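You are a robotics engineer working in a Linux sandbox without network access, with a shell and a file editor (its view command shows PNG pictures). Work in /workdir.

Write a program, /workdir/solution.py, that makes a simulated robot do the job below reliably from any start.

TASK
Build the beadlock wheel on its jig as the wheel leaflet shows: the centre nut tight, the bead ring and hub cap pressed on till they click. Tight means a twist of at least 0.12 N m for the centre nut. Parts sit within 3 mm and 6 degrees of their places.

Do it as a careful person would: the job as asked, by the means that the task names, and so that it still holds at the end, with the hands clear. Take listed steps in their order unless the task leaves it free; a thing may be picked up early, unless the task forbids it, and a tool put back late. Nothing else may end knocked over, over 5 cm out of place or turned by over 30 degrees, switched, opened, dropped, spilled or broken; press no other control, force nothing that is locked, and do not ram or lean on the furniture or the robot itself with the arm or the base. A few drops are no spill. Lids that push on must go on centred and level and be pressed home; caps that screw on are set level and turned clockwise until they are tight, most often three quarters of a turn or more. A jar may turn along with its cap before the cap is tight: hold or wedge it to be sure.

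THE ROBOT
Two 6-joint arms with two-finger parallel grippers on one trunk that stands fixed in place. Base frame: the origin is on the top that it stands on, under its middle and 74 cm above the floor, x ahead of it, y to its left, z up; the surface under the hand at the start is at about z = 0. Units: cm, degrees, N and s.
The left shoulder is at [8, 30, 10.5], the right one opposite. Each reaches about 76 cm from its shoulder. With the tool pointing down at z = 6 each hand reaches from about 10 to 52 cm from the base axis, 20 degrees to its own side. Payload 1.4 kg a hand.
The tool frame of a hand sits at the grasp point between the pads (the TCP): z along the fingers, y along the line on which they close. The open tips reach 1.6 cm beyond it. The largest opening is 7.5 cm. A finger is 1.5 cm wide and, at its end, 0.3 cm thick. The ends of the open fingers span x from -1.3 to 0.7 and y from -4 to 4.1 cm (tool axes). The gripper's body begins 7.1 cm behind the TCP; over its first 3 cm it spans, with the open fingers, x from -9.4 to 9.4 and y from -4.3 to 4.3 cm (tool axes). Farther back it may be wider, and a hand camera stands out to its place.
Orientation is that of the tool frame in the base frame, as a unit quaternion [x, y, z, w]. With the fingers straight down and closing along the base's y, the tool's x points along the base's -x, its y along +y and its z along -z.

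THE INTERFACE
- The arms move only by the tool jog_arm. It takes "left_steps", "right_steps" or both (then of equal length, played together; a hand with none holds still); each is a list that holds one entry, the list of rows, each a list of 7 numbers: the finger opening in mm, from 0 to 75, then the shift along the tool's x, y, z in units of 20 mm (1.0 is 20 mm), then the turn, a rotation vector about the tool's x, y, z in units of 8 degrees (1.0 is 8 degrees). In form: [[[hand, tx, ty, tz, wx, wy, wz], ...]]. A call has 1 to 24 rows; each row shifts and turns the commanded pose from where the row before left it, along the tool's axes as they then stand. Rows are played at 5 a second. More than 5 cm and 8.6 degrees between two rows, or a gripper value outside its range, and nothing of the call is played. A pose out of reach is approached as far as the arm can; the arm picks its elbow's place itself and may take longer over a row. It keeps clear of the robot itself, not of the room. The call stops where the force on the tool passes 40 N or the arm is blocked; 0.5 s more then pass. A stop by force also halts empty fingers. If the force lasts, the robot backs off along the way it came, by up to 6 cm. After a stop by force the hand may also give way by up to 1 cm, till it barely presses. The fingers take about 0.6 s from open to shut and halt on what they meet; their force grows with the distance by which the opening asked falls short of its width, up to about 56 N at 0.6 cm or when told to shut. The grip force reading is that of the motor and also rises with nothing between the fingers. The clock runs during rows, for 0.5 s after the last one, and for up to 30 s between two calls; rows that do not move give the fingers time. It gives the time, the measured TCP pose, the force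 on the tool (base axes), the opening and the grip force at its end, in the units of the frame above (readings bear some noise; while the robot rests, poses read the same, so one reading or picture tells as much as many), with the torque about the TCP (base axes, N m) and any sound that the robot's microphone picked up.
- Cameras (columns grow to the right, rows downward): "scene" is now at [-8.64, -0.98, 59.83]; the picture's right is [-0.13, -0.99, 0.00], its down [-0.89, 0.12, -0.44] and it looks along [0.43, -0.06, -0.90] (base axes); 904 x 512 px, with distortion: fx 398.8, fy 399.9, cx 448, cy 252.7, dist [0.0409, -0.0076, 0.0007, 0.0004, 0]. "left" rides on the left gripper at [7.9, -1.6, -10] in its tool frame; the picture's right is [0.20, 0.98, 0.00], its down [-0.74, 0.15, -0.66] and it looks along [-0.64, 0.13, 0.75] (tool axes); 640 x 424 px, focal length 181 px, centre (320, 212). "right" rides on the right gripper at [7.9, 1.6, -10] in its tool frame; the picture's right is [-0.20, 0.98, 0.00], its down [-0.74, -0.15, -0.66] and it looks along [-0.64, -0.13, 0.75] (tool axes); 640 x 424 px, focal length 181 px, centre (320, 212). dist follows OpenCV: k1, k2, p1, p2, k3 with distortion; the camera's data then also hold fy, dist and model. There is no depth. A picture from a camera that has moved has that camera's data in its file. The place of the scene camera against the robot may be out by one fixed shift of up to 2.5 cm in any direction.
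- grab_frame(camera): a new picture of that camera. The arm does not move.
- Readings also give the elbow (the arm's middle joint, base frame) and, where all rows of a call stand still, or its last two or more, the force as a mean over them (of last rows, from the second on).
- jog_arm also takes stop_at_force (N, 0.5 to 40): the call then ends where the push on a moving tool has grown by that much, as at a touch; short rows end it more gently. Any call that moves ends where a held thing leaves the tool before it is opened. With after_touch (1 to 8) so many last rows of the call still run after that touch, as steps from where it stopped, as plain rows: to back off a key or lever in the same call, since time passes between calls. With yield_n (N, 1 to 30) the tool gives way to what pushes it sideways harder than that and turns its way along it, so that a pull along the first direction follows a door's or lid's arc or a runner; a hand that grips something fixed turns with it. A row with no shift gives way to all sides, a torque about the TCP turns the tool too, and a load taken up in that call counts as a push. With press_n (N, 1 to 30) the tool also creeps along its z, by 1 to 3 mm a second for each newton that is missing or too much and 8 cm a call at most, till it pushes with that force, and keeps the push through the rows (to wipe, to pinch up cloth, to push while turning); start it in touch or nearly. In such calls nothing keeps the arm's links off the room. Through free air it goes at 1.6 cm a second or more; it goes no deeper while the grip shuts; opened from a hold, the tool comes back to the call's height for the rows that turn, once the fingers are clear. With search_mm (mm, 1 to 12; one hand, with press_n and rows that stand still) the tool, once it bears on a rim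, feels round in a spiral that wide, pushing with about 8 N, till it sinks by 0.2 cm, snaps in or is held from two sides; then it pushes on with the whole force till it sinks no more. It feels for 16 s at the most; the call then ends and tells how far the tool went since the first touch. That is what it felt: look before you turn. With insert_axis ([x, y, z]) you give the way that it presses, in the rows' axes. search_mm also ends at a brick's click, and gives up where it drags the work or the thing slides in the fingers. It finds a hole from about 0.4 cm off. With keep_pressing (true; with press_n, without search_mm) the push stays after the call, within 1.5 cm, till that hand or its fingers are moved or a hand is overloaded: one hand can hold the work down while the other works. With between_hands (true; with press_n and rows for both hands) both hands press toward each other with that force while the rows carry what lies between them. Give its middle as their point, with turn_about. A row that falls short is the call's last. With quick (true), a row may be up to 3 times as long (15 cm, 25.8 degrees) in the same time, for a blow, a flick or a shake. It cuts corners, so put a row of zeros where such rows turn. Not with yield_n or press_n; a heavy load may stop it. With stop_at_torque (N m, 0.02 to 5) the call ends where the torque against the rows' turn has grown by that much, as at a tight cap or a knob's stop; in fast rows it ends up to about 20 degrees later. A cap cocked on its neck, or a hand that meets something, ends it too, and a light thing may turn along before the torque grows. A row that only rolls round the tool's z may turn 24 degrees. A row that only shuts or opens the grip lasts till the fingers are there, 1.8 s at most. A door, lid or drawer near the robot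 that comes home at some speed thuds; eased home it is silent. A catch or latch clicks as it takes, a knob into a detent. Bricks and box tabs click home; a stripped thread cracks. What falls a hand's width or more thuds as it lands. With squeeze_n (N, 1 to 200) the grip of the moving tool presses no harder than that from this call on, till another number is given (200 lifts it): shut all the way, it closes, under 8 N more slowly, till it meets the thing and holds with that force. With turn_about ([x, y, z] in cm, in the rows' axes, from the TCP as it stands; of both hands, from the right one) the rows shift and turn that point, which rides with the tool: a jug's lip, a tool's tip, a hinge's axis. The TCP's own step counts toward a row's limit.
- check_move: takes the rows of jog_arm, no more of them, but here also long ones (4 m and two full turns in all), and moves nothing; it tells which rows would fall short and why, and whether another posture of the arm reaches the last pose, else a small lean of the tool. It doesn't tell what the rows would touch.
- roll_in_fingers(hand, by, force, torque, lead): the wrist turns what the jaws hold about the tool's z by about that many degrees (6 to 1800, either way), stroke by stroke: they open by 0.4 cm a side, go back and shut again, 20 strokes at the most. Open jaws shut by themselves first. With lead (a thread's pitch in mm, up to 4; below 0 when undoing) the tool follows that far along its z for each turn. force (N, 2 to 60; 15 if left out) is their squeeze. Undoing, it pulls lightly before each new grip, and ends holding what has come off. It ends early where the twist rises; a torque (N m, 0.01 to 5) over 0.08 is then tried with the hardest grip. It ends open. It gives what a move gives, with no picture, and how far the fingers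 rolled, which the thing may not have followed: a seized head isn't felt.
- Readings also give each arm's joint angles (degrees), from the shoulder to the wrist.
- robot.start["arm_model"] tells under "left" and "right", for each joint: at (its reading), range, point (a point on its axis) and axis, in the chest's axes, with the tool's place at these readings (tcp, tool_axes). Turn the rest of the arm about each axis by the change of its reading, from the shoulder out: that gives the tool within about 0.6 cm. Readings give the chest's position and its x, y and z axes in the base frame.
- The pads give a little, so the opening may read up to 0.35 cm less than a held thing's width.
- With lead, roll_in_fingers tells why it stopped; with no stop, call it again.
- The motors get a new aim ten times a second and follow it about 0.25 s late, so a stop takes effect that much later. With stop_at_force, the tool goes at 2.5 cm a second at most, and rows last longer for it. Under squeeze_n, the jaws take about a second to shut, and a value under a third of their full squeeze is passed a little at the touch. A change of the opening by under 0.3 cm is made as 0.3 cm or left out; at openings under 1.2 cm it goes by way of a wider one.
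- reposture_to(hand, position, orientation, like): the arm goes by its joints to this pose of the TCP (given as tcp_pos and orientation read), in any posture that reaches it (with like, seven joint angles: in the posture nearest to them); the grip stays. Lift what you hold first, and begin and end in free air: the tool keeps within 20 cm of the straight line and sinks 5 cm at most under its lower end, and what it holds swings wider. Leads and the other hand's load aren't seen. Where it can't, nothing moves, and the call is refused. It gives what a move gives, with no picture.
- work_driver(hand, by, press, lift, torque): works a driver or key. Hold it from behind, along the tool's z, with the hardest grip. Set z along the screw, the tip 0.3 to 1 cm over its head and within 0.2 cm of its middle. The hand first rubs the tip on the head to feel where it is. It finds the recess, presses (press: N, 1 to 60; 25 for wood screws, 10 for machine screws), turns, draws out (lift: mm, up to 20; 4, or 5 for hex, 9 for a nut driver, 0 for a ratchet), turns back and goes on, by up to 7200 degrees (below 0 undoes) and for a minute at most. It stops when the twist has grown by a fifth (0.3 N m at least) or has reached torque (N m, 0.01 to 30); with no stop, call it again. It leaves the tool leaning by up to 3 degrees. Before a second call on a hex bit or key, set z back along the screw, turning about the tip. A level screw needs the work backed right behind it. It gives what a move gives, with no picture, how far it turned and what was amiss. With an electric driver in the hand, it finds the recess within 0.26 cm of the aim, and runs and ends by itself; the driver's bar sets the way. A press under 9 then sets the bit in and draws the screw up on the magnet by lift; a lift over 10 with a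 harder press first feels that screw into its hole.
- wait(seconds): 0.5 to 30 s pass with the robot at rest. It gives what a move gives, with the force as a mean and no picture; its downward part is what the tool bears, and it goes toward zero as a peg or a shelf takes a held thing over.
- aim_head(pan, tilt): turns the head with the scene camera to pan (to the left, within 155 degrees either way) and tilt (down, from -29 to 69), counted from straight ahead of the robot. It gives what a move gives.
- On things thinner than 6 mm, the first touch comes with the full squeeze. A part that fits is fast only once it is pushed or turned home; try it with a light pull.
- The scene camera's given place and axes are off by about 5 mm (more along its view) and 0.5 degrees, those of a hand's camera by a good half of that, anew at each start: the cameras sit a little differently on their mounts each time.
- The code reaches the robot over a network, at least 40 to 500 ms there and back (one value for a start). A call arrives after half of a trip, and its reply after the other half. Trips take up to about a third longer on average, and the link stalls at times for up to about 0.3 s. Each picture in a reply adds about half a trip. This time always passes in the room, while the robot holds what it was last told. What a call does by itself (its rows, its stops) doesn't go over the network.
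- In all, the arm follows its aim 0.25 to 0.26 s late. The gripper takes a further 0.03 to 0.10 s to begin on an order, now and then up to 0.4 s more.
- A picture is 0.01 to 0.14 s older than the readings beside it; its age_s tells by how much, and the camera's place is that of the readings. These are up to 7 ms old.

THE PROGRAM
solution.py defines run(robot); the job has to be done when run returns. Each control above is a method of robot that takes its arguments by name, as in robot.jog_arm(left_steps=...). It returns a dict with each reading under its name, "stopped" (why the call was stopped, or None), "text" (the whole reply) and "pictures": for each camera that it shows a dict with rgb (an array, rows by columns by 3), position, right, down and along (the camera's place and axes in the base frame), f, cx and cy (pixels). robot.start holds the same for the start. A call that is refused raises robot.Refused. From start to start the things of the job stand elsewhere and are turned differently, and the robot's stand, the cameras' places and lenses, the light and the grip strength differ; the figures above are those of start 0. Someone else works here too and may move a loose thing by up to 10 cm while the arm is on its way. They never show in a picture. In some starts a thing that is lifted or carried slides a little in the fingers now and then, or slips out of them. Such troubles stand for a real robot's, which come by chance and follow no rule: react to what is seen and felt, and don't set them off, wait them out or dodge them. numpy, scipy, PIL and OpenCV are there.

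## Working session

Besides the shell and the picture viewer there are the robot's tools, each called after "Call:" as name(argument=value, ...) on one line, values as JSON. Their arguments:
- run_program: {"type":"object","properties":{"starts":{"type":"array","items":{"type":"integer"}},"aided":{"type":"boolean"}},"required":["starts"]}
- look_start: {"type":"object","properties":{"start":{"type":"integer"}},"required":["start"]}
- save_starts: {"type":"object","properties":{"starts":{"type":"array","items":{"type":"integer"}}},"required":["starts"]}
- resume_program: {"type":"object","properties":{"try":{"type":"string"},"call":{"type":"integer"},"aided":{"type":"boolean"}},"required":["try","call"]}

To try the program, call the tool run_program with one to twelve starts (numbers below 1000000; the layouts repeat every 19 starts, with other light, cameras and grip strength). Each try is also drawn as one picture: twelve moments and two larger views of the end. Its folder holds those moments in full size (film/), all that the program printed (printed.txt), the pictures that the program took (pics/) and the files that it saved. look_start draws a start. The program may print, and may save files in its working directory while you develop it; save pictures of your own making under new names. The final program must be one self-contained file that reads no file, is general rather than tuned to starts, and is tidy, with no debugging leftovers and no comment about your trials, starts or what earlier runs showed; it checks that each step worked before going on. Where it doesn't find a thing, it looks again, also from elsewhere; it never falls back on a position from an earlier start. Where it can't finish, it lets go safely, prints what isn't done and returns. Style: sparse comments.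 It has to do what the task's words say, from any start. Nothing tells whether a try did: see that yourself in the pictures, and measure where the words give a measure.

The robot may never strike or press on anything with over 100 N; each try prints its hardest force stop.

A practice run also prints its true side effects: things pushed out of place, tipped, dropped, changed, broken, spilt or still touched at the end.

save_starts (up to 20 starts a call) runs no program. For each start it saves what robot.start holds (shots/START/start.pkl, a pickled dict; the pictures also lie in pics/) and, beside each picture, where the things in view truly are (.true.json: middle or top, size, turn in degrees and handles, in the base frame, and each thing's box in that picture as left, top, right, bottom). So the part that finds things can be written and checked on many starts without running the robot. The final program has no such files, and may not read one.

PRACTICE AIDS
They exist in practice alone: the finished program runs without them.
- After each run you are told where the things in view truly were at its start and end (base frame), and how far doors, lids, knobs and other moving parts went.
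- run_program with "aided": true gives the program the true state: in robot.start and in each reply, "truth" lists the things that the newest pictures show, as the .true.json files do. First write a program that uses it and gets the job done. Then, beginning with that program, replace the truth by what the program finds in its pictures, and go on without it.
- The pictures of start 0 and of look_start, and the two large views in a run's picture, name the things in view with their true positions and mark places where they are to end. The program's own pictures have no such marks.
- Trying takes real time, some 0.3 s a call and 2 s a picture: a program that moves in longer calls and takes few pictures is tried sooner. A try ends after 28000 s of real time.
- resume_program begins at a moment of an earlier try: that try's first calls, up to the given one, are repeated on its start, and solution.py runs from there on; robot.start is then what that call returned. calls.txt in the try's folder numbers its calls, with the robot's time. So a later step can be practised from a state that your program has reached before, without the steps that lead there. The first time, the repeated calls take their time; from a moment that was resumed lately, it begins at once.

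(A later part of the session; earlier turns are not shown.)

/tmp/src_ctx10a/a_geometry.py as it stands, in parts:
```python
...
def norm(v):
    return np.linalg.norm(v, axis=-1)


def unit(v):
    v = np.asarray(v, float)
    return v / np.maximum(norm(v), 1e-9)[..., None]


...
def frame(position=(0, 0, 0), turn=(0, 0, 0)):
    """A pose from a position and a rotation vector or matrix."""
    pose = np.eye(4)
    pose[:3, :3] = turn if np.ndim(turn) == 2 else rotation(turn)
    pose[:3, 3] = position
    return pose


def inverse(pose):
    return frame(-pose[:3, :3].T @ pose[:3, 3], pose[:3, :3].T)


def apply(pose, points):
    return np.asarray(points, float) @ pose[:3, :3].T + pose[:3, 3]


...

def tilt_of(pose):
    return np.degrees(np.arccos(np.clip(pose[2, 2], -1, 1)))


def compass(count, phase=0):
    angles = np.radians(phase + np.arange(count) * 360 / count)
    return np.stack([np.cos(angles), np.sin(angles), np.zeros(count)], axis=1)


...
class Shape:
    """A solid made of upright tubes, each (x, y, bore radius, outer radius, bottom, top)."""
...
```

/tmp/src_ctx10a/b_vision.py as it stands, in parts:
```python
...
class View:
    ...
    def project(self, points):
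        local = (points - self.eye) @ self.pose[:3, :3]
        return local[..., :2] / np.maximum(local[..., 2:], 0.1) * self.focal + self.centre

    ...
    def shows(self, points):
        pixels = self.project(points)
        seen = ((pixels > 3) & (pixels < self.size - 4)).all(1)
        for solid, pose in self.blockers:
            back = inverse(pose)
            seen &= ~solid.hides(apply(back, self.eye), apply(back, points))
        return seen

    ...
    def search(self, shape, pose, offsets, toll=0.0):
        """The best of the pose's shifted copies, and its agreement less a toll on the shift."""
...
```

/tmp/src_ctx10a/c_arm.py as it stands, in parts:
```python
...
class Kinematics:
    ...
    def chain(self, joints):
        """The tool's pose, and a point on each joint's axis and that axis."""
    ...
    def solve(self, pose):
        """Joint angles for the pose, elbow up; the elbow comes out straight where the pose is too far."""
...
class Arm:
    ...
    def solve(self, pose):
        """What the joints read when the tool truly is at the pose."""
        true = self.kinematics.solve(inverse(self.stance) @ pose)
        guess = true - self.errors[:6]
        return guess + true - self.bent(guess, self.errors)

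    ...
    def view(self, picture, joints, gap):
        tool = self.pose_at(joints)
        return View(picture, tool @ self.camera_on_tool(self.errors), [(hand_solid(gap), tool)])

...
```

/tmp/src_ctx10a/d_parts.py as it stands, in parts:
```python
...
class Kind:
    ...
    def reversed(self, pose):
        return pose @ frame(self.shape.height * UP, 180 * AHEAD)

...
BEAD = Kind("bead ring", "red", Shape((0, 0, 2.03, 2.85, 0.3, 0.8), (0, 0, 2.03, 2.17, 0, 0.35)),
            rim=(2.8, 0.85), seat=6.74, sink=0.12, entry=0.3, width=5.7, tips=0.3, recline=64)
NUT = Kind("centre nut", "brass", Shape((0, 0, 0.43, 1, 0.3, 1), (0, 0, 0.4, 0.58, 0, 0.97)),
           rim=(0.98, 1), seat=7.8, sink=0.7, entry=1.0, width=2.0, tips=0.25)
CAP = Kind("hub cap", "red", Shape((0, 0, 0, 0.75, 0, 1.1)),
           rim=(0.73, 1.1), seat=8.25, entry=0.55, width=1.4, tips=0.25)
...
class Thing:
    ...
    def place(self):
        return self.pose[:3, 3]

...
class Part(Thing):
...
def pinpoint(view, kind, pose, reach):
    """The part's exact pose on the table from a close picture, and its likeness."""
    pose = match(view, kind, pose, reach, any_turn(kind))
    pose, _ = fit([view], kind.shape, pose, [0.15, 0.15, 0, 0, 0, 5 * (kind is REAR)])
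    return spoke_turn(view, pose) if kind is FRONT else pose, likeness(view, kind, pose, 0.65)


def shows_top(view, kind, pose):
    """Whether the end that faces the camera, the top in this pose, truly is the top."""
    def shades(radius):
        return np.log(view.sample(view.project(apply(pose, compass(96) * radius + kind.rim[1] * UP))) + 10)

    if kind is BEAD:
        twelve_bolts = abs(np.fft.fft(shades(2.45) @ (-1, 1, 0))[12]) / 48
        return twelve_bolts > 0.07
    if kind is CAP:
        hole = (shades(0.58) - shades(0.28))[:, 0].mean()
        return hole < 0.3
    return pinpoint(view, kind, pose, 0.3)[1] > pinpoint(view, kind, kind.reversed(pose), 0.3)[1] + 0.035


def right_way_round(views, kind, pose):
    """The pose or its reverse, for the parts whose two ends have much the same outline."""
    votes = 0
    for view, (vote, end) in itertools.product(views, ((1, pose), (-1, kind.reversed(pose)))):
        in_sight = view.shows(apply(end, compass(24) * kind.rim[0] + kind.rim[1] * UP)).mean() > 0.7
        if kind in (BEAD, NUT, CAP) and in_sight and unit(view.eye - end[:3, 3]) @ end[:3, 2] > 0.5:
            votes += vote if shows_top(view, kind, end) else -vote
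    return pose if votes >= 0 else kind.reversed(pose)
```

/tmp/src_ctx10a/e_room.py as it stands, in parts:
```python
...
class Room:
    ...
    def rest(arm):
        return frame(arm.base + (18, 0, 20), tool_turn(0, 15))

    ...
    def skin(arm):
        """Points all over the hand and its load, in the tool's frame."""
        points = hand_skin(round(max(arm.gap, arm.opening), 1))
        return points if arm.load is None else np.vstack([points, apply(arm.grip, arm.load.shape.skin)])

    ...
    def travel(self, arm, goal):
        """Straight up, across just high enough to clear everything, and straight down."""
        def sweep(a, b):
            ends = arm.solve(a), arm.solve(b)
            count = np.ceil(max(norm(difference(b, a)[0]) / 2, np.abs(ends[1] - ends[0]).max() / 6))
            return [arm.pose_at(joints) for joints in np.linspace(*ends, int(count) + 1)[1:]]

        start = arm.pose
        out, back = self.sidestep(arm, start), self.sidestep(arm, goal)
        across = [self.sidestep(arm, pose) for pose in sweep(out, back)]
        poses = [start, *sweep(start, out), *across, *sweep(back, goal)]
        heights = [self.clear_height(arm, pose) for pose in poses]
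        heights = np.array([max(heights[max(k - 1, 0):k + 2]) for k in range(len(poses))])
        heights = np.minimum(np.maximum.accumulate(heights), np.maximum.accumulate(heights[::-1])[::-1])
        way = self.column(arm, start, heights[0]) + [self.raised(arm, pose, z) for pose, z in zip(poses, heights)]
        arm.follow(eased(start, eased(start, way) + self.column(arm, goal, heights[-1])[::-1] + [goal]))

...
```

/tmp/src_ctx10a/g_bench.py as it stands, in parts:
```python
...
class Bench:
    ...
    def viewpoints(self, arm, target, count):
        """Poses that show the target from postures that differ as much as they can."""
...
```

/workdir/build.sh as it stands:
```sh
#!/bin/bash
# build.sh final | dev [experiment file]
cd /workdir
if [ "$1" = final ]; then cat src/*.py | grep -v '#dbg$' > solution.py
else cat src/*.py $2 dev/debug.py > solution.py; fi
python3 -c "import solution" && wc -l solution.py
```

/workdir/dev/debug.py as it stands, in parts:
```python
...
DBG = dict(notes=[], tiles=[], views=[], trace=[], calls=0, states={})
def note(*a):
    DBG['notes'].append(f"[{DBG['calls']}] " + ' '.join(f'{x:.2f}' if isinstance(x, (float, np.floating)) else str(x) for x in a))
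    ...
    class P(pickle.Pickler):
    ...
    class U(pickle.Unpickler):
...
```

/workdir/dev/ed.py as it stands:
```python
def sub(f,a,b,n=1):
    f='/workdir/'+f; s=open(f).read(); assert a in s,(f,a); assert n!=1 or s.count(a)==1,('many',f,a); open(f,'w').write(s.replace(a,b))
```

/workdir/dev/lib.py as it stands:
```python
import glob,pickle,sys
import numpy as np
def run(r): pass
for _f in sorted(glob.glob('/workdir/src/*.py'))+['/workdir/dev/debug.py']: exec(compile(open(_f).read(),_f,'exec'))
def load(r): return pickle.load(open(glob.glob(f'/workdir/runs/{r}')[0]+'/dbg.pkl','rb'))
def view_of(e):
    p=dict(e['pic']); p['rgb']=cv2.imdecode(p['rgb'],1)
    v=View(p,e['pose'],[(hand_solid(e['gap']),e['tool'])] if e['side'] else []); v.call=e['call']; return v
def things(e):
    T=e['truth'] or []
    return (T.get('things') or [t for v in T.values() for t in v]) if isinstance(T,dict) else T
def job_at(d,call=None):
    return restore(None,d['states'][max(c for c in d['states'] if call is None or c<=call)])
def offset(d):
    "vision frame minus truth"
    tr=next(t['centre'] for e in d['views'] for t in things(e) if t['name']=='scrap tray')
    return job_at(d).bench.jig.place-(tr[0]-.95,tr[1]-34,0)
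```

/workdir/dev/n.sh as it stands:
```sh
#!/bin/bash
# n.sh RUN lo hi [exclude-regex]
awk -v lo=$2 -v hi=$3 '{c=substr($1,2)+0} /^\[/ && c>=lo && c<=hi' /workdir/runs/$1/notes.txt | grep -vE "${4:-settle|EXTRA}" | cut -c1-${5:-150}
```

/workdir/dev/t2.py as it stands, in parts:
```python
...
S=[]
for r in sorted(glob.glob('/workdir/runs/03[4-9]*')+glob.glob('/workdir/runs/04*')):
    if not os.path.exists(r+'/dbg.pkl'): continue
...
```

```bash
cd /workdir && python3 - <<'E'
import sys; sys.path.insert(0,'dev')
from ed import sub
sub('src/d_parts.py','''    return pinpoint(view, kind, pose, 0.3)[1] > pinpoint(view, kind, kind.reversed(pose), 0.3)[1] + 0.035
''','''    pose, _ = pinpoint(view, kind, pose, 0.3)
    near_side = compass(96) @ unit(apply(inverse(pose), view.eye) * (1, 1, 0)) > 0.75
    profile = np.array([shades(radius)[near_side, 0].mean() for radius in np.arange(0.4, 0.96, 0.05)])
    collar = np.minimum(np.maximum.accumulate(profile), np.maximum.accumulate(profile[::-1])[::-1]) - profile
    DBG['collar'] = collar.max()  #dbg
    return collar.max() < 0.04
''')
sub('src/d_parts.py','''        if kind in (BEAD, NUT, CAP) and in_sight and unit(view.eye - end[:3, 3]) @ end[:3, 2] > 0.5:
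''','''        telling = 0.5 < unit(view.eye - end[:3, 3]) @ end[:3, 2] <= {BEAD: 1, NUT: 0.89, CAP: 1}.get(kind, 0)
        if in_sight and telling:
''')
E
cd dev; cat > t.py <<'E'
from lib import *
S=pickle.load(open('/tmp/nuts.pkl','rb')); R=[]
for r,call,down,c,e in S:
    v=view_of(e); p=frame(c*(1,1,0))
    if not v.shows(apply(p,NUT.shape.skin)).all(): continue
    a,sa=pinpoint(v,NUT,p,.9)
    if sa<.14: continue
    b,_=pinpoint(v,NUT,NUT.reversed(a),.3)
    DBG['collar']=-1; x=right_way_round([v],NUT,a)[2,2]; c1=DBG['collar']; y=right_way_round([v],NUT,b)[2,2]
    if c1>=0: R.append((down,x,y,c1,DBG['collar'],norm(v.eye-c)))
R=np.array(R); print(R[R[:,0]==1]); U=R[R[:,0]==0]; print(len(U),U.min(0),np.sort(U[:,3:5].max(1))[-6:])
E
python3 t.py; grep -n "accumulate" ../src/*.py | cut -c1-60
```

```text
[[ 1.   -1.   -1.    0.47  0.47 18.7 ]
 [ 1.   -1.   -1.    0.25  0.25 15.73]
 [ 1.   -1.   -1.    0.53  0.53 18.56]
 [ 1.   -1.   -1.    0.08  0.08 25.47]
 [ 1.   -1.   -1.    0.16  0.16 15.27]
 [ 1.   -1.   -1.    0.07  0.07 15.65]]
162 [ 0.   -1.   -1.    0.    0.   10.18] [0.   0.   0.01 0.01 0.01 0.06]
../src/d_parts.py:325:    collar = np.minimum(np.maximum.acc
../src/e_room.py:133:        heights = np.minimum(np.maximum
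```

```bash
cd /workdir && python3 - <<'E'
import sys; sys.path.insert(0,'dev')
from ed import sub
sub('src/d_parts.py','''    collar = np.minimum(np.maximum.accumulate(profile), np.maximum.accumulate(profile[::-1])[::-1]) - profile
    DBG['collar'] = collar.max()  #dbg
    return collar.max() < 0.04
''','''    dark_collar = (bridged(profile) - profile).max()
    note('  collar', dark_collar)  #dbg
    return dark_collar < 0.04
''')
sub('src/e_room.py','''        heights = np.array([max(heights[max(k - 1, 0):k + 2]) for k in range(len(poses))])
        heights = np.minimum(np.maximum.accumulate(heights), np.maximum.accumulate(heights[::-1])[::-1])
''','''        heights = bridged([max(heights[max(k - 1, 0):k + 2]) for k in range(len(poses))])
''')
sub('src/a_geometry.py','''def tilt_of(pose):''','''def bridged(values):
    """The values with their dips filled in."""
    return np.minimum(np.maximum.accumulate(values), np.maximum.accumulate(values[::-1])[::-1])


def tilt_of(pose):''')
E
cat exp/drop3.py; cat exp/flip.py | head -50
```

```text
SEED=21; CHANCE=dict(re=0,br=.6,ty=0,fr=.3,be=.7,ce=.7,hu=.7); CHANCE["in"]=.2

_play=Arm.play; DROPPED=set(); RNG=[]
def _drop(self, aims, **o):
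    p=self.load
    if not RNG: RNG.append(np.random.default_rng(int(abs(sum(self.robot.start['left_tcp_pos']))*100)+globals().get('SEED',0)))
    if p is not None and len(aims)>9 and p.kind.name not in DROPPED and 'RESUME' not in globals():
        DROPPED.add(p.kind.name); k=RNG[0].integers(3,max(5,int(len(aims)*.6)))
        if RNG[0].random()<globals().get('CHANCE',{}).get(p.kind.name[:2],.6):
            _play(self,aims[:k]); self.opening=min(self.gap+.9,7.5)
            try: _play(self,aims[k:k+2])
            except Stopped: pass
            _play(self,[self.joints]*3); self.opening=0; _play(self,[self.joints]*5)
            raise Stopped(f'TESTDROP {p.kind.name} {self.pose[:3,3]}')
    return _play(self,aims,**o)
Arm.play=_drop


_set_up = Bench.set_up
def _build(self):
    b = self.bench; checkpoint(self, 'find the jig'); b.set_up()
    def upright(kind):
        for _ in range(5):
            try:
                self.free_hands(); checkpoint(self, 'again')
                part = b.find(kind)
                if tilt_of(part.pose) < 5: return
                Handling(b, part).carry()
            except Missing as e: note('TROUBLE', e); raise
            except Failure as e: note('TROUBLE', e); print(e)
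    for kind in globals().get('WHICH', (BEAD, FRONT, NUT, CAP)):
        part = b.find(kind); part.pose = kind.reversed(part.pose); part.tried = [np.eye(4)] * 4
        checkpoint(self, 'flip ' + kind.name); upright(kind)
        part.lost = bool(kind.small); part.tried = []
        checkpoint(self, 'back ' + kind.name); upright(kind)
        if kind is not NUT: self.free_hands()
        try: Handling(b, part).approach()
        except Failure as e: note('TROUBLE', e); print(e)
Job.build = _build
```

```bash
cd /workdir && sed -e '1s/.*/SEED=33; CHANCE=dict(re=.25,br=.5,ty=.25,fr=.4,be=.4,ce=.8,hu=.5); CHANCE["in"]=.3/' exp/drop3.py > exp/drop4.py && ./build.sh dev exp/drop4.py
```

```text
2162 solution.py
```

Call:
run_program(starts=[76,77,78,79,80,81], aided=true)

```text
start 76: the program ran to its end; ended at 941 s after 471 calls; force stops 0; side effects: none; picture: runs/053_start76/film.png
truly, at the start (base frame, cm): rear rim half middle [32.8, 15.9, 3.3], turned -74.0 degrees; brass weight middle [32.5, -8.9, 1.1], turned 11.0 degrees; brass weight middle [34.1, -4.5, 1.1], turned -111.0 degrees; brass weight middle [18.6, 0.1, 1.1], turned -89.0 degrees; brass weight middle [34.2, -25.6, 1.1], turned -179.0 degrees; inner ring middle [9.7, 6.4, 1.3], turned -72.0 degrees; crawler tyre middle [45.9, 16.9, 2.0], turned -179.0 degrees; front rim half middle [39.4, 2.5, 1.0], turned -169.0 degrees; bead ring middle [48.2, 4.0, 0.5], turned 155.0 degrees; centre nut middle [12.5, -11.5, 0.5], turned -163.0 degrees; hub cap middle [41.9, -5.8, 0.6], turned -73.0 degrees; thumb nut middle [42.2, 36.9, 0.6], turned -90.0 degrees; thumb nut middle [42.2, 41.9, 0.6], turned -90.0 degrees; scrap tray middle [30.2, 37.9, 1.1], turned -90.0 degrees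; gearbox cover middle [41.7, 52.4, 1.7], turned -90.0 degrees; gearbox leaflet middle [63.1, 53.4, 13.3], turned -90.0 degrees
truly, at the end (base frame, cm): rear rim half middle [29.2, 3.9, 5.5], turned -90.0 degrees; brass weight middle [28.1, 2.8, 4.0], turned 20.0 degrees; brass weight middle [30.3, 4.9, 4.0], turned -142.0 degrees; inner ring middle [29.2, 3.8, 3.8], turned -72.0 degrees; crawler tyre middle [29.3, 3.8, 4.5], turned 153.0 degrees; front rim half middle [29.2, 3.9, 6.1], turned -156.0 degrees; bead ring middle [29.2, 3.9, 7.0], turned 51.0 degrees; centre nut middle [29.2, 3.9, 7.6], turned -117.0 degrees; hub cap middle [29.2, 3.9, 8.8], turned -43.0 degrees; scrap tray middle [30.2, 37.9, 1.1], turned -90.0 degrees; thumb nut middle [42.2, 36.9, 0.6], turned -90.0 degrees; thumb nut middle [42.2, 41.9, 0.6], turned -90.0 degrees; gearbox cover middle [41.7, 52.4, 1.7], turned -90.0 degrees
Trouble: TESTDROP centre nut [21.06 -1.14 10.15].
The wheel is built.
calls 471 pics 80 cpu 72

start 77: the program ran to its end; ended at 989 s after 502 calls; force stops 0; side effects: none; picture: runs/053_start77/film.png
truly, at the start (base frame, cm): rear rim half middle [44.6, -46.6, 3.3], turned -96.0 degrees; brass weight middle [37.4, -42.9, 1.1], turned -75.0 degrees; brass weight middle [28.6, -27.7, 1.1], turned -169.0 degrees; brass weight middle [33.1, -45.4, 1.1], turned 6.0 degrees; brass weight middle [32.9, -24.8, 1.1], turned 17.0 degrees; inner ring middle [11.8, -10.4, 1.3], turned 78.0 degrees; crawler tyre middle [38.9, -15.1, 2.0], turned -93.0 degrees; front rim half middle [14.5, -53.4, 1.0], turned 60.0 degrees; bead ring middle [26.2, -48.7, 0.5], turned -144.0 degrees; centre nut middle [42.7, -36.6, 0.5], turned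 167.0 degrees; hub cap middle [38.8, -39.4, 0.6], turned 13.0 degrees; output gear middle [37.2, 30.4, 0.9], turned -90.0 degrees; gearbox cover middle [41.7, 12.4, 1.7], turned -90.0 degrees; gearbox leaflet middle [63.1, 13.4, 13.3], turned -90.0 degrees; thumb nut middle [42.2, 1.9, 0.6], turned -90.0 degrees; thumb nut middle [42.2, -3.1, 0.6], turned -90.0 degrees
truly, at the end (base frame, cm): crawler tyre middle [29.2, -36.1, 4.5], turned -109.0 degrees; front rim half middle [29.2, -36.0, 6.1], turned -150.0 degrees; bead ring middle [29.2, -36.0, 7.0], turned -129.0 degrees; centre nut middle [29.2, -36.1, 7.6], turned 159.0 degrees; hub cap middle [29.2, -36.0, 8.9], turned -59.0 degrees; output gear middle [37.2, 30.4, 0.9], turned -90.0 degrees; gearbox cover middle [41.7, 12.4, 1.7], turned -90.0 degrees; scrap tray middle [30.2, -2.1, 1.1], turned -90.0 degrees; thumb nut middle [42.2, -3.1, 0.6], turned -90.0 degrees; thumb nut middle [42.2, 1.9, 0.6], turned -90.0 degrees; wheel leaflet middle [60.3, -41.2, 13.3], turned -90.0 degrees; gearbox leaflet middle [63.1, 13.4, 13.3], turned -90.0 degrees
Trouble: TESTDROP front rim half [ 28.17 -41.6   13.07].
Trouble: TESTDROP hub cap [ 30.11 -36.63  12.46].
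The wheel is built.
calls 502 pics 81 cpu 103

start 78: the program ran to its end; ended at 364 s after 133 calls; force stops 0; side effects: none; picture: runs/053_start78/film.png
truly, at the start (base frame, cm): rear rim half middle [24.3, -11.2, 3.3], turned 50.0 degrees; brass weight middle [22.3, -1.3, 1.1], turned 158.0 degrees; brass weight middle [32.3, -4.3, 1.1], turned 96.0 degrees; brass weight middle [35.6, 12.2, 1.1], turned 177.0 degrees; brass weight middle [41.1, 13.5, 1.1], turned 42.0 degrees; inner ring middle [23.9, 14.0, 1.3], turned -82.0 degrees; crawler tyre middle [35.9, 22.9, 2.0], turned 82.0 degrees; front rim half middle [41.6, 1.3, 1.0], turned -82.0 degrees; bead ring middle [16.7, 5.1, 0.5], turned 43.0 degrees; centre nut middle [40.3, 9.2, 0.5], turned -20.0 degrees; hub cap middle [25.9, -19.9, 0.6], turned -166.0 degrees; thumb nut middle [42.2, 36.9, 0.6], turned -90.0 degrees; thumb nut middle [42.2, 41.9, 0.6], turned -90.0 degrees; scrap tray middle [30.2, 37.9, 1.1], turned -90.0 degrees; gearbox cover middle [41.7, 52.4, 1.7], turned -90.0 degrees; gearbox leaflet middle [63.1, 53.4, 13.3], turned -90.0 degrees
truly, at the end (base frame, cm): rear rim half middle [24.4, -11.2, 3.3], turned 50.0 degrees; brass weight middle [22.3, -1.3, 1.1], turned 158.0 degrees; brass weight middle [32.3, -4.3, 1.1], turned 96.0 degrees; brass weight middle [35.6, 12.2, 1.1], turned 177.0 degrees; brass weight middle [41.1, 13.5, 1.1], turned 42.0 degrees; inner ring middle [23.9, 14.0, 1.3], turned -82.0 degrees; crawler tyre middle [35.9, 22.9, 2.0], turned 82.0 degrees; front rim half middle [41.6, 1.3, 1.0], turned -82.0 degrees; bead ring middle [16.7, 5.1, 0.5], turned 43.0 degrees; centre nut middle [40.3, 9.2, 0.5], turned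 -20.0 degrees; hub cap middle [25.9, -19.9, 0.6], turned -166.0 degrees; scrap tray middle [30.2, 37.9, 1.1], turned -90.0 degrees; thumb nut middle [42.2, 36.9, 0.6], turned -90.0 degrees; thumb nut middle [42.2, 41.9, 0.6], turned -90.0 degrees; gearbox cover middle [41.7, 52.4, 1.7], turned -90.0 degrees
Trouble: TESTDROP rear rim half [25.99 -7.52  4.21].
Trouble: stopped in row 13 (right hand): the arm was blocked (forearm on something outside); the commanded pose is now the measured one.
Trouble: stopped in row 13 (right hand): the arm was blocked (forearm on something outside); the commanded pose is now the measured one.
Trouble: stopped in row 13 (right hand): the arm was blocked (forearm on something outside); the commanded pose is now the measured one.
Trouble: stopped in row 13 (right hand): the arm was blocked (forearm on something outside); the commanded pose is now the measured one.
Trouble: stopped in row 13 (right hand): the arm was blocked (forearm on something outside); the commanded pose is now the measured one.
Trouble: stopped in row 13 (right hand): the arm was blocked (forearm on something outside); the commanded pose is now the measured one.
Trouble: stopped in row 13 (right hand): the arm was blocked (forearm on something outside); the commanded pose is now the measured one.
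Trouble: stopped in row 13 (right hand): the arm was blocked (forearm on something outside); the commanded pose is now the measured one.
Not done: fit the rear rim half, fit the brass weight, fit the inner ring, fit the tyre, fit the front rim half, fit the bead ring, press the bead ring home, fit the centre nut, tighten the centre nut, fit the hub cap, press the hub cap home.
calls 133 pics 48 cpu 32

start 79: the program ran to its end; ended at 1052 s after 514 calls; force stops 0; side effects: none; picture: runs/053_start79/film.png
truly, at the start (base frame, cm): rear rim half middle [39.7, -0.7, 3.3], turned -73.0 degrees; brass weight middle [15.9, 11.2, 1.1], turned -148.0 degrees; brass weight middle [34.7, -11.1, 1.1], turned 156.0 degrees; brass weight middle [31.6, -16.7, 1.1], turned 167.0 degrees; brass weight middle [47.2, 1.1, 1.1], turned 132.0 degrees; inner ring middle [26.2, 20.9, 1.3], turned -162.0 degrees; crawler tyre middle [43.7, 23.3, 2.0], turned -180.0 degrees; front rim half middle [11.4, -2.9, 1.0], turned -140.0 degrees; bead ring middle [38.3, 9.1, 0.5], turned 73.0 degrees; centre nut middle [46.1, 9.0, 0.5], turned -32.0 degrees; hub cap middle [31.0, -13.4, 0.6], turned 68.0 degrees; thumb nut middle [42.2, 36.9, 0.6], turned -90.0 degrees; thumb nut middle [42.2, 41.9, 0.6], turned -90.0 degrees; scrap tray middle [30.2, 37.9, 1.1], turned -90.0 degrees; gearbox cover middle [41.7, 52.4, 1.7], turned -90.0 degrees; gearbox leaflet middle [63.1, 53.4, 13.3], turned -90.0 degrees
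truly, at the end (base frame, cm): rear rim half middle [29.2, 3.9, 5.5], turned -90.0 degrees; brass weight middle [28.1, 2.8, 4.0], turned -17.0 degrees; brass weight middle [30.2, 4.9, 4.0], turned 139.0 degrees; inner ring middle [29.2, 3.8, 3.8], turned 140.0 degrees; crawler tyre middle [29.2, 3.9, 4.5], turned -179.0 degrees; front rim half middle [29.1, 3.9, 6.1], turned -28.0 degrees; bead ring middle [29.1, 3.9, 7.0], turned 31.0 degrees; centre nut middle [29.2, 3.9, 7.6], turned -55.0 degrees; hub cap middle [29.2, 3.9, 8.8], turned 86.0 degrees; scrap tray middle [30.2, 37.9, 1.1], turned -90.0 degrees; thumb nut middle [42.2, 36.9, 0.6], turned -90.0 degrees; thumb nut middle [42.2, 41.9, 0.6], turned -90.0 degrees; gearbox cover middle [41.7, 52.4, 1.7], turned -90.0 degrees
Trouble: TESTDROP brass weight [29.64  0.88 12.84].
Trouble: TESTDROP centre nut [33.46  4.75 10.83].
The wheel is built.
calls 514 pics 88 cpu 92

start 80: the program ran to its end; ended at 1111 s after 532 calls; force stops 0; side effects: none; picture: runs/053_start80/film.png
truly, at the start (base frame, cm): rear rim half middle [16.8, -18.3, 3.3], turned -143.0 degrees; brass weight middle [36.7, -10.8, 1.1], turned 14.0 degrees; brass weight middle [41.0, -13.5, 1.1], turned -80.0 degrees; brass weight middle [29.3, 7.8, 1.1], turned -10.0 degrees; brass weight middle [22.4, 8.5, 1.1], turned -174.0 degrees; inner ring middle [4.7, 10.9, 1.3], turned -80.0 degrees; crawler tyre middle [39.0, 4.3, 2.0], turned -173.0 degrees; front rim half middle [22.3, -31.4, 1.0], turned 86.0 degrees; bead ring middle [33.7, 20.1, 0.5], turned 139.0 degrees; centre nut middle [29.6, -17.8, 0.5], turned 65.0 degrees; hub cap middle [32.4, -13.6, 0.6], turned 43.0 degrees; thumb nut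 middle [37.2, 31.9, 0.6], turned -90.0 degrees; thumb nut middle [37.2, 36.9, 0.6], turned -90.0 degrees; scrap tray middle [25.2, 32.9, 1.1], turned -90.0 degrees; gearbox cover middle [36.7, 47.4, 1.7], turned -90.0 degrees; gearbox leaflet middle [58.1, 48.4, 13.3], turned -90.0 degrees
truly, at the end (base frame, cm): rear rim half middle [24.2, -1.1, 5.5], turned -90.0 degrees; brass weight middle [23.2, -2.2, 4.0], turned 10.0 degrees; brass weight middle [25.3, -0.1, 4.0], turned 150.0 degrees; inner ring middle [24.2, -1.1, 3.8], turned -125.0 degrees; crawler tyre middle [24.2, -1.1, 4.5], turned 157.0 degrees; front rim half middle [24.3, -1.0, 6.1], turned 81.0 degrees; bead ring middle [24.3, -1.0, 7.0], turned 38.0 degrees; centre nut middle [24.2, -1.1, 7.6], turned 123.0 degrees; hub cap middle [24.3, -1.1, 8.9], turned 58.0 degrees; scrap tray middle [25.2, 32.9, 1.1], turned -90.0 degrees; thumb nut middle [37.2, 31.9, 0.6], turned -90.0 degrees; thumb nut middle [37.2, 36.9, 0.6], turned -90.0 degrees; gearbox cover middle [36.7, 47.4, 1.7], turned -90.0 degrees; gearbox leaflet middle [58.1, 48.4, 13.3], turned -90.0 degrees; output gear middle [32.2, 65.4, 0.9], turned -90.0 degrees; wheel leaflet middle [57.3, -5.9, 13.3], turned -90.0 degrees
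Trouble: TESTDROP brass weight [25.92  2.33 10.24].
Trouble: TESTDROP bead ring [30.03  8.07 10.08].
Trouble: TESTDROP centre nut [28.07 -9.78  9.48].
The wheel is built.
calls 532 pics 92 cpu 107

start 81: the program ran to its end; ended at 1575 s after 694 calls; force stops 0; side effects: none; picture: runs/053_start81/film.png
truly, at the start (base frame, cm): rear rim half middle [10.7, -1.3, 3.3], turned -31.0 degrees; brass weight middle [24.0, -17.7, 1.1], turned 97.0 degrees; brass weight middle [17.3, -4.7, 1.1], turned -91.0 degrees; brass weight middle [13.7, 8.1, 1.1], turned -61.0 degrees; brass weight middle [35.1, -21.3, 1.1], turned 2.0 degrees; inner ring middle [2.4, 10.2, 1.3], turned 131.0 degrees; crawler tyre middle [37.3, 21.2, 2.0], turned -104.0 degrees; front rim half middle [40.4, 7.7, 1.0], turned 140.0 degrees; bead ring middle [16.1, -12.6, 0.5], turned 40.0 degrees; centre nut middle [35.1, -7.7, 0.5], turned 102.0 degrees; hub cap middle [38.1, 1.0, 0.6], turned 91.0 degrees; thumb nut middle [37.2, 36.9, 0.6], turned -90.0 degrees; thumb nut middle [37.2, 41.9, 0.6], turned -90.0 degrees; scrap tray middle [25.2, 37.9, 1.1], turned -90.0 degrees; gearbox cover middle [36.7, 52.4, 1.7], turned -90.0 degrees; gearbox leaflet middle [58.1, 53.4, 13.3], turned -90.0 degrees
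truly, at the end (base frame, cm): rear rim half middle [24.2, 3.9, 5.5], turned 0.0 degrees; brass weight middle [25.2, 4.9, 4.0], turned -92.0 degrees; inner ring middle [24.2, 3.8, 3.8], turned 80.0 degrees; crawler tyre middle [24.2, 3.8, 4.5], turned -148.0 degrees; front rim half middle [24.2, 3.9, 6.1], turned -152.0 degrees; bead ring middle [24.2, 3.9, 7.0], turned 67.0 degrees; centre nut middle [24.2, 3.8, 7.6], turned 83.0 degrees; hub cap middle [24.2, 3.8, 8.8], turned 102.0 degrees; scrap tray middle [25.2, 37.9, 1.1], turned -90.0 degrees; thumb nut middle [37.2, 36.9, 0.6], turned -90.0 degrees; thumb nut middle [37.2, 41.9, 0.6], turned -90.0 degrees; gearbox cover middle [36.7, 52.4, 1.7], turned -90.0 degrees; gearbox leaflet middle [58.1, 53.4, 13.3], turned -90.0 degrees
Trouble: TESTDROP brass weight [19.54 -3.63  6.59].
Trouble: TESTDROP inner ring [23.76  3.84 13.38].
Trouble: TESTDROP bead ring [19.94 -5.68 10.46].
Trouble: TESTDROP centre nut [27.85  0.61 10.8 ].
Trouble: TESTDROP hub cap [33.67  0.45  9.66].
The wheel is built.
calls 694 pics 115 cpu 206
```

```bash
cd /workdir/dev; ./n.sh 053_start78 45 80 'settle|EXTRA|found|spurned' 330 | sed -E 's/ +/ /g; s/stopped in.*one//' | head -20; cat > t.py <<'E'
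from lib import *
d=load('053_start78'); job=job_at(d); arm=job.room.arms[1]
for t in d['trace']:
    if 56<=t[0]<=76 and t[1]=='right': print(t[0],t[2],t[4].round(),t[8][:3,3].round(),'elbow',arm.kinematics.chain(t[4])[1][2].round())
print(arm.kinematics.limits.T)
E
python3 t.py
```

```text
[45] mount right [ 0.21 -0.03 -0.27] [ 0.08 0.01 -0.05] 0.81
[45] cal right [ 2.24 0.35 -0.91 -1.02 1.75 -0.06] [-1.8 0.42 -0.22 0.22 1. 1.73] 0.93 20 [28.44 4.47 -0. ]
[47] ===== fit the rear rim half
[47] plan rear rim half right True 1.01 pitch 0.00 [ 40. 11. 116. 54. 87. 25.]
[49] track brass weight [0.19 0.1 0. ] [0. 0. 0.] 0.64 0.64 20
[49] track hub cap [0.29 0.07 0. ] [0. 0. 0.] 0.57 0.57 20
[49] track rear rim half [0.26 0.02 0. ] [0. 0. 1.32] 0.35 0.35 17
[49] plan rear rim half right True 0.51 pitch 0.00 [ 40. 12. 116. 54. 87. 25.]
[54] gripped 4.72 24.30 [-0.68 -0.23 0.24]
[55] grip [-0.2 0. -0. ] [ 0. -0. -0.4] 0.32 4.72
[59] TROUBLE TESTDROP rear rim half [25.99 -7.52 4.21]
[66] ===== again
[74] STOP  [ 22.13 -11.22 15.95] [-0.4 0.4 0.9] [ 0.02 -0.02 -0.02] 7.50
[74] TROUBLE 
[74] ===== again
56 3 [ 40.  10. 114.  57.  87.  25.] [ 24. -11.   4.] elbow [ 11. -26.  36.]
57 2 [ 43.  17. 104.  59.  88.  20.] [26. -8.  4.] elbow [ 13. -23.  36.]
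58 3 [ 43.  17. 104.  60.  87.  20.] [26. -8.  4.] elbow [ 13. -23.  36.]
59 5 [ 43.  17. 104.  60.  87.  20.] [26. -8.  4.] elbow [ 13. -23.  36.]
60 1 [ 43.  17. 103.  60.  87.  20.] [26. -8.  4.] elbow [ 13. -23.  36.]
61 2 [ 43.  17. 103.  60.  87.  20.] [26. -8.  4.] elbow [ 13. -23.  36.]
62 1 [ 43.  17. 103.  60.  87.  20.] [26. -8.  4.] elbow [ 13. -23.  36.]
63 2 [ 43.  17. 103.  60.  87.  20.] [26. -8.  4.] elbow [ 13. -23.  36.]
64 10 [42. 15. 88. 77. 87. 20.] [26. -8. 12.] elbow [ 13. -24.  36.]
65 1 [42. 15. 88. 77. 87. 20.] [26. -7. 12.] elbow [ 13. -24.  36.]
66 2 [42. 15. 88. 77. 87. 20.] [26. -7. 12.] elbow [ 13. -24.  36.]
67 12 [ 49.   5.  88.  73. 101.  41.] [27. -6. 17.] elbow [  9. -27.  37.]
70 28 [ 44.   2. 102.  77.  87. -82.] [ 28. -13.  13.] elbow [  8. -28.  37.]
72 20 [ 16. -23. 127.  60.  51. -63.] [ 24. -16.  12.] elbow [ -2. -32.  35.]
75 15 [ 49.   5.  88.  73. 101.  41.] [27. -5. 17.] elbow [  9. -27.  37.]
[[-148.  -88.    2.  -88.    2. -118.]
 [ 173.  118.  175.   88.  178.  118.]]
```

View /workdir/runs/053_start78/film.png

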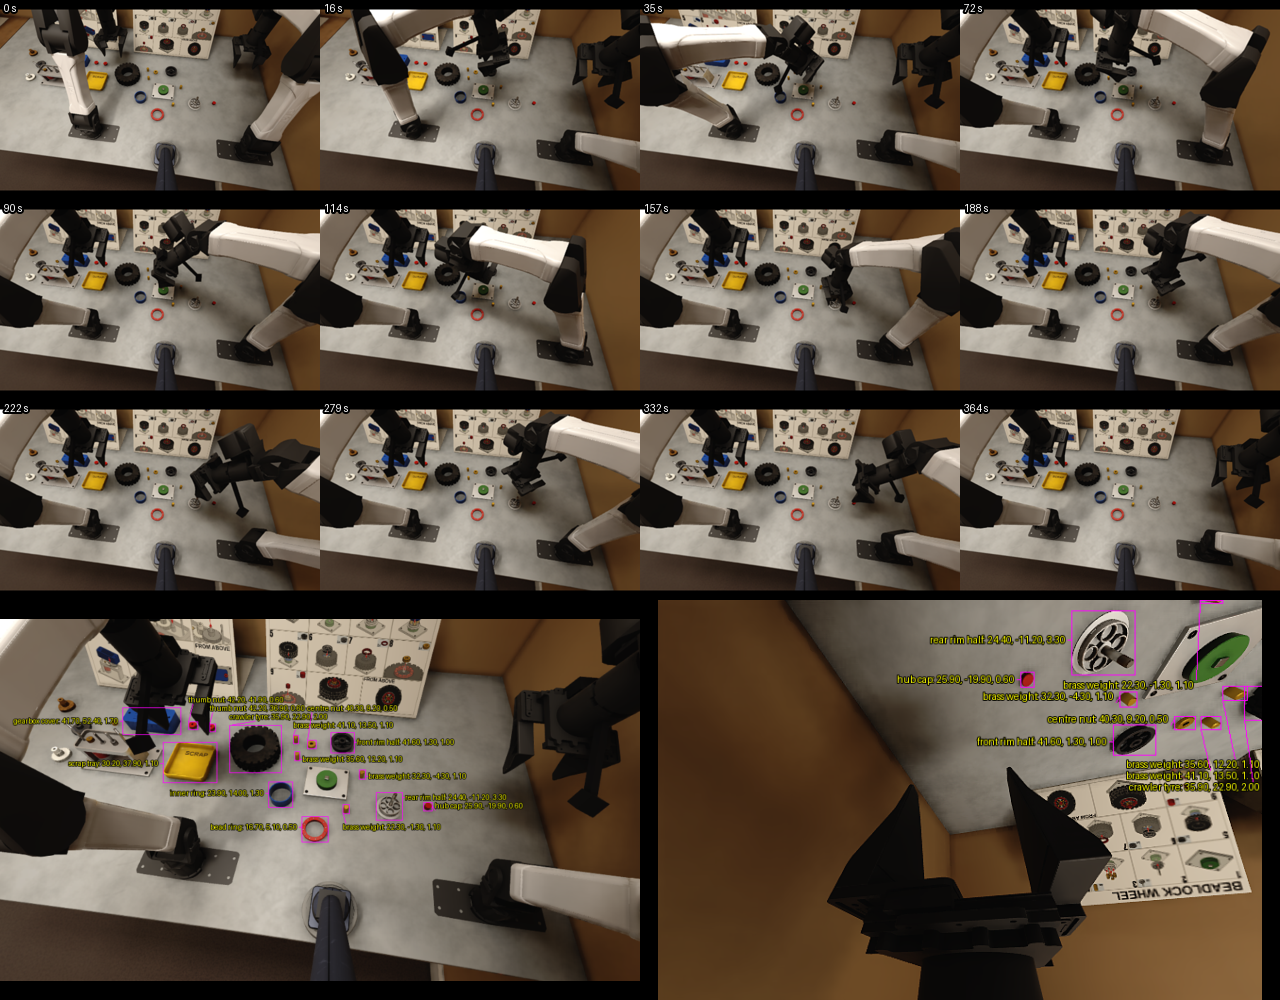

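```bash
cd /workdir/dev; grep -l "arm was blocked" ../runs/*/printed.txt | tr '\n' ' '; echo; grep -h "arm was blocked" ../runs/*/printed.txt | sed -E 's/.*blocked//' | sort | uniq -c; cat > t.py <<'E'
from lib import *
import os
d=load('053_start78')
for c in sorted(d['states'])[3:6]:
    arm=job_at(d,c).room.arms[1]; print(c,arm.joints.round(),arm.kinematics.chain(arm.joints)[1][2:4].round(1).tolist())
L={}
for r in sorted(glob.glob('/workdir/runs/03[6-9]*')+glob.glob('/workdir/runs/04[258]*')+glob.glob('/workdir/runs/053*')):
    if not os.path.exists(r+'/dbg.pkl'): continue
    r=os.path.basename(r); d=load(r); job=job_at(d); arm=job.room.arms[1]
    T=[(arm.kinematics.chain(t[4])[1][2][1],t[0],t[4]) for t in d['trace'] if t[1]=='right']
    if not T or not job.room.things: continue
    y,c,j=min(T,key=lambda x:x[0])
    L.setdefault((round((job.bench.jig.place[1]+1.1)/5)*5-1,int(r[9:])%19),[]).append(f"{y:.0f}({j[0]:.0f},{j[1]:.0f})")
for k in sorted(L): print(k,*L[k])
E
python3 t.py
```

```text
../runs/034_start12/printed.txt ../runs/053_start78/printed.txt 
      8  (forearm on something outside); the commanded pose is now the measured one.
      8 ; the commanded pose is now the measured one.
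74 [ 45. -29. 123.  51.  84.  -7.] [[-1.6, -37.5, 33.6], [16.1, -20.0, 37.9]]
82 [ 45. -29. 123.  51.  84.  -6.] [[-1.5, -37.5, 33.7], [16.1, -19.9, 37.9]]
90 [ 45. -29. 123.  50.  85.  -5.] [[-1.6, -37.6, 33.6], [16.0, -20.0, 37.9]]
(-36, 1) -38(-21,48) -38(-21,47) -40(-30,44)
(-11, 11) -37(61,-21) -36(58,-20) -36(60,-20)
(-6, 12) -33(30,-16) -35(48,-20) -33(30,-16)
(-1, 4) -36(57,-19) -41(67,-31) -34(36,-20) -38(47,-31)
(-1, 6) -33(35,-15) -36(60,-19) -34(71,-14)
(-1, 10) -37(56,-24)
(-1, 13) -36(59,-20)
(4, 0) -37(48,-24) -37(66,-21) -38(66,-25)
(4, 2) -35(61,-16) -37(43,-26) -34(61,-16)
(4, 3) -34(61,-15) -35(46,-21) -34(61,-15)
(4, 5) -36(64,-19) -37(52,-25) -38(68,-23)
(4, 7) -33(58,-12) -35(63,-18) -33(57,-13)
(4, 8) -33(57,-13) -36(47,-22) -33(57,-13)
(4, 9) -35(49,-20) -34(60,-15)
(4, 14) -34(59,-15)
(4, 15) -34(51,-15) -34(58,-14)
(4, 16) -36(65,-20) -39(66,-26)
(4, 17) -35(60,-16) -39(69,-26)
(4, 18) -34(58,-14) -37(59,-23) -34(58,-14)
```

```bash
cd /workdir/dev; cat > t.py <<'E'
from lib import *
d=load('053_start78'); job=job_at(d); print(job.bench.jig.place)
e=[e for e in d['views'] if not e['side']][-1]; v=view_of(e)
im=(255*(v.image/255)**.6).astype('u1')[...,::-1].copy()
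for y in (-40,-45,-50):
    for x in range(0,60,3): cv2.circle(im,tuple(v.project(np.array([x,y,0.])).round().astype(int).tolist()),1,(0,255,0),-1)
arm=job.room.arms[1]; P=arm.kinematics.chain(arm.joints)[1]; print(P.round(1),arm.joints)
for p in P: cv2.circle(im,tuple(v.project(p).round().astype(int).tolist()),4,(0,0,255),-1)
f=cv2.imread('/workdir/runs/053_start78/film/08_222s.png'); g=cv2.imread('/workdir/runs/053_start78/film/05_114s.png'); h=cv2.imread('/workdir/runs/053_start78/film/03_72s.png'); print(f.shape)
G=lambda a:cv2.resize((255*(a[:,a.shape[1]//2:]/255)**.6).astype('u1'),(450,512))
cv2.imwrite('/workdir/v/a.png',np.hstack([im[:,450:],G(g),G(h)]))
E
python3 t.py
```

```text
[28.44  4.47 -0.  ]
[[  6.  -30.    6.4]
 [  7.4 -28.6  10.5]
 [ -1.5 -37.6  33.7]
 [ 16.  -19.9  37.9]
 [ 21.3 -14.6  34.2]
 [ 20.2 -15.2  29. ]] [ 45.21 -28.62 122.68  50.6   84.59  -5.59]
(400, 640, 3)
```

View /workdir/v/a.png

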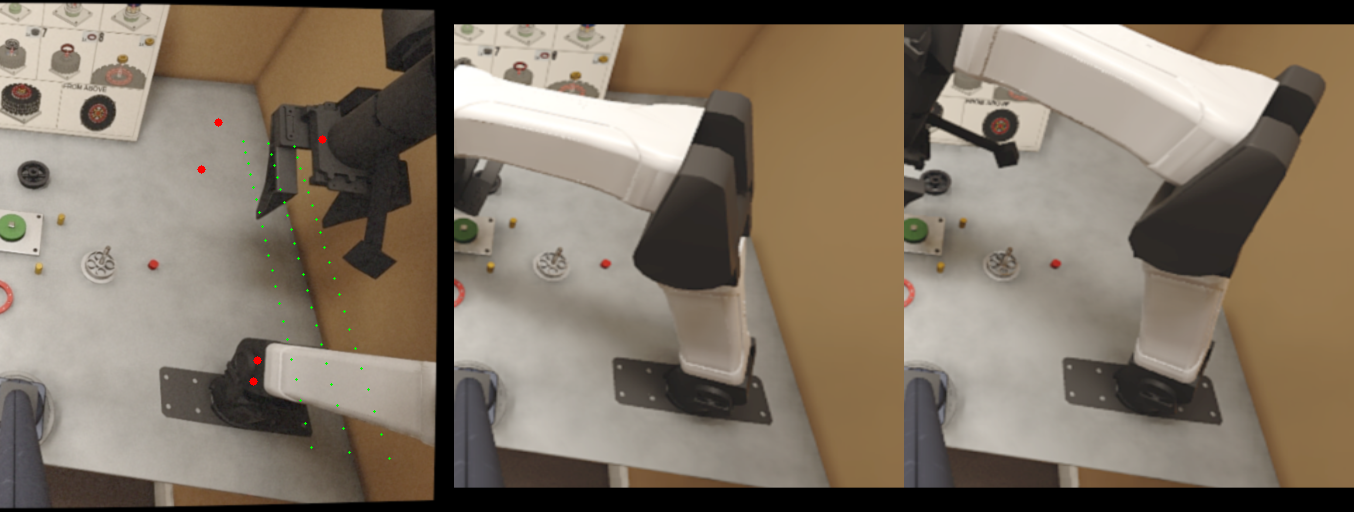

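```bash
cd /workdir/dev; cat > t.py <<'E'
from lib import *
import os
best=[]
for r in ['053_start78','053_start76','053_start79','053_start81','045_start59','048_start75']:
    d=load(r)
    for e in d['views']:
        if e['side']:
            q=np.array([-5,-44,34.]); l=apply(inverse(e['pose']),q)
            if l[2]>0: best.append((max(abs(l[0]/l[2])/1.75,abs(l[1]/l[2])/1.15),r,e))
best.sort(key=lambda b:b[0]); ims=[]
for s,r,e in best[:2]:
    v=view_of(e); im=(255*(v.image/255)**.6).astype('u1')[...,::-1].copy(); print(round(s,2),r,e['call'])
    for z in range(0,40,4):
        for x in (-5,): cv2.circle(im,tuple(v.project(np.array([x,-46,z*1.])).round().astype(int).tolist()),2,(0,255,0),-1)
    ims.append(im[::-1,::-1])
cv2.imwrite('/workdir/v/a.png',np.hstack(ims))
job=job_at(load('053_start78'),66); b=job.bench; part=next(t for t in b.room.things if getattr(t,'lost',0)); b.room.things.remove(part)
b.room.things.append(Thing(Shape((0, 0, 0, 12, 0, part.skin[:, 2].max())), frame(part.place * (1, 1, 0))))
arm=job.room.arms[1]
for p in b.viewpoints(arm,part.place*(1,1,0),4): j=arm.solve(p); print(j.round(),arm.kinematics.chain(j)[1][2].round(1))
print(arm.solve(b.room.rest(arm)))
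E
python3 t.py
```

```text
0.3 053_start81 261
0.33 053_start81 9
[ 49.   5.  88.  73. 101.  41.] [  8.8 -26.8  36.8]
[ 44.   3. 102.  77.  87. -82.] [  8.3 -27.8  36.9]
[ 16. -22. 127.  61.  51. -64.] [ -1.8 -32.3  34.9]
[ 50. -31. 124.  48.  90.   4.] [ -1.4 -38.9  33.1]
[ -2.63 -20.   103.17  83.46  87.94  -0.27]
```

View /workdir/v/a.png

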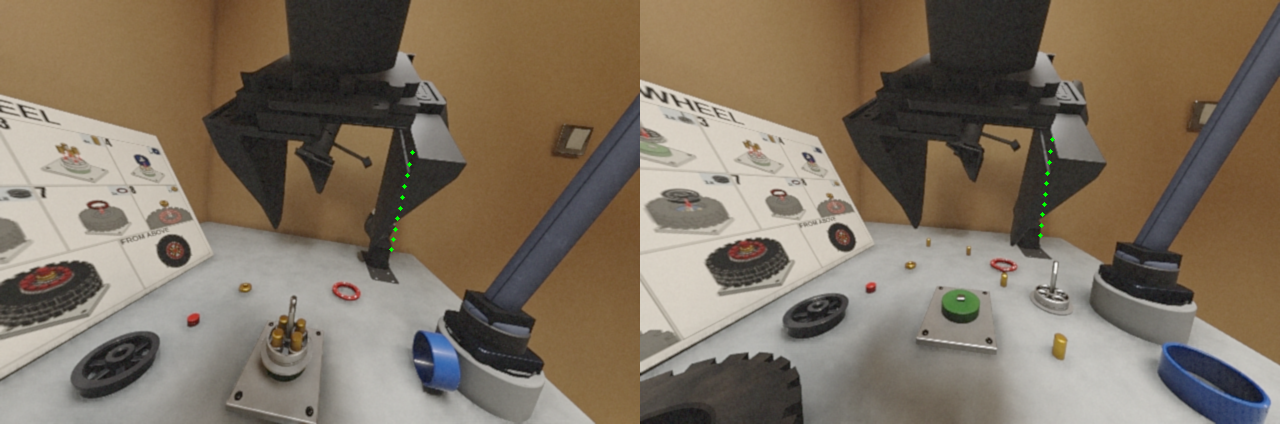

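```bash
cd /workdir/dev; cat > t.py <<'E'
from lib import *
import os
def corner(arm,j):
    _,P,A=arm.kinematics.chain(j); return P[2]+6*np.cross(unit(P[3]-P[2]),A[2])
d=load('053_start78'); arm=job_at(d,74).room.arms[1]; print('blocked',corner(arm,arm.joints))
out=[]
for r in sorted(glob.glob('/workdir/runs/03[4-9]*')+glob.glob('/workdir/runs/04[258]*')+glob.glob('/workdir/runs/053*')):
    if not os.path.exists(r+'/dbg.pkl'): continue
    r=os.path.basename(r); d=load(r)
    try: job=job_at(d)
    except Exception: continue
    if job.bench.jig.place[1]<2: continue
    T=[(corner(arm,t[4])[1],t[0],t[4],t[8]) for t in d['trace'] if t[1]=='right']
    y,c,j,p=min(T,key=lambda x:x[0])
    n=[l for l in d['notes'] if int(l[1:l.index(']')])<=c and re.search('=====|plan|put down',l)][-1]
    out.append((y,f"{r} {c} {y:.1f} {j[:3].round()} {p[:3,3].round()} {n[:32]}"))
out.sort(); print(*[o[1] for o in out[:14]],sep='\n'); print(len(out),np.median([o[0] for o in out]))
E
python3 t.py; grep -B1 -A1 blocked ../runs/034_start12/notes.txt | head -3 | cut -c1-200
```

```text
blocked [ -2.28 -38.25  39.56]
045_start55 458 -39.7 [ 69. -26. 121.] [16. -4. 16.] [449] ===== again
045_start54 498 -39.7 [ 66. -26. 119.] [ 20. -14.  16.] [451] ===== again
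034_start16 389 -39.6 [ 67. -25. 118.] [ 20. -14.  16.] [349] ===== again
053_start76 298 -39.2 [ 66. -25. 120.] [17. -5. 17.] [291] ===== again
042_start43 75 -38.2 [ 63. -22. 116.] [12. -6. 17.] [71] ===== again
045_start56 312 -37.6 [ 59. -23. 120.] [21. -5. 16.] [302] ===== again
045_start57 427 -37.6 [ 66. -21. 118.] [19. -3. 17.] [420] ===== again
045_start59 543 -37.2 [ 43. -26. 123.] [ 25. -11.  16.] [535] ===== again
039_start38 106 -37.2 [ 48. -24. 119.] [ 25. -10.  17.] [91] ===== again
053_start81 111 -37.2 [ 68. -23. 131.] [18. -4. 11.] [102] ===== again
034_start17 612 -37.0 [ 60. -20. 115.] [ 23. -13.  16.] [574] ===== again
034_start15 416 -36.3 [ 64. -20. 124.] [ 22. -13.  12.] [395] ===== again
036_start35 43 -36.2 [ 65. -20. 124.] [19. -3. 13.] [0] ===== find the jig
037_start24 41 -36.0 [ 64. -19. 124.] [20. -3. 13.] [0] ===== find the jig
37 -34.44396933108494
[260]   located tyre [32.49 -1.74  4.88] 22.03 0.09 False True
[264] EXTRA jog_arm {'the right forearm leant on something, up to 11 N': '', 'stops so far': 1, 'stopped in row 8 (right hand)': 'the arm was blocked; the commanded pose is now the measured one'}
[264] STOP stopped in row 8 (right hand): the arm was blocked; the commanded pose is now the measured one [ 43.03 -46.18  15.61] [-1.8  0.  -0.4] [0.01 0.04 0.03] 7.50
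```

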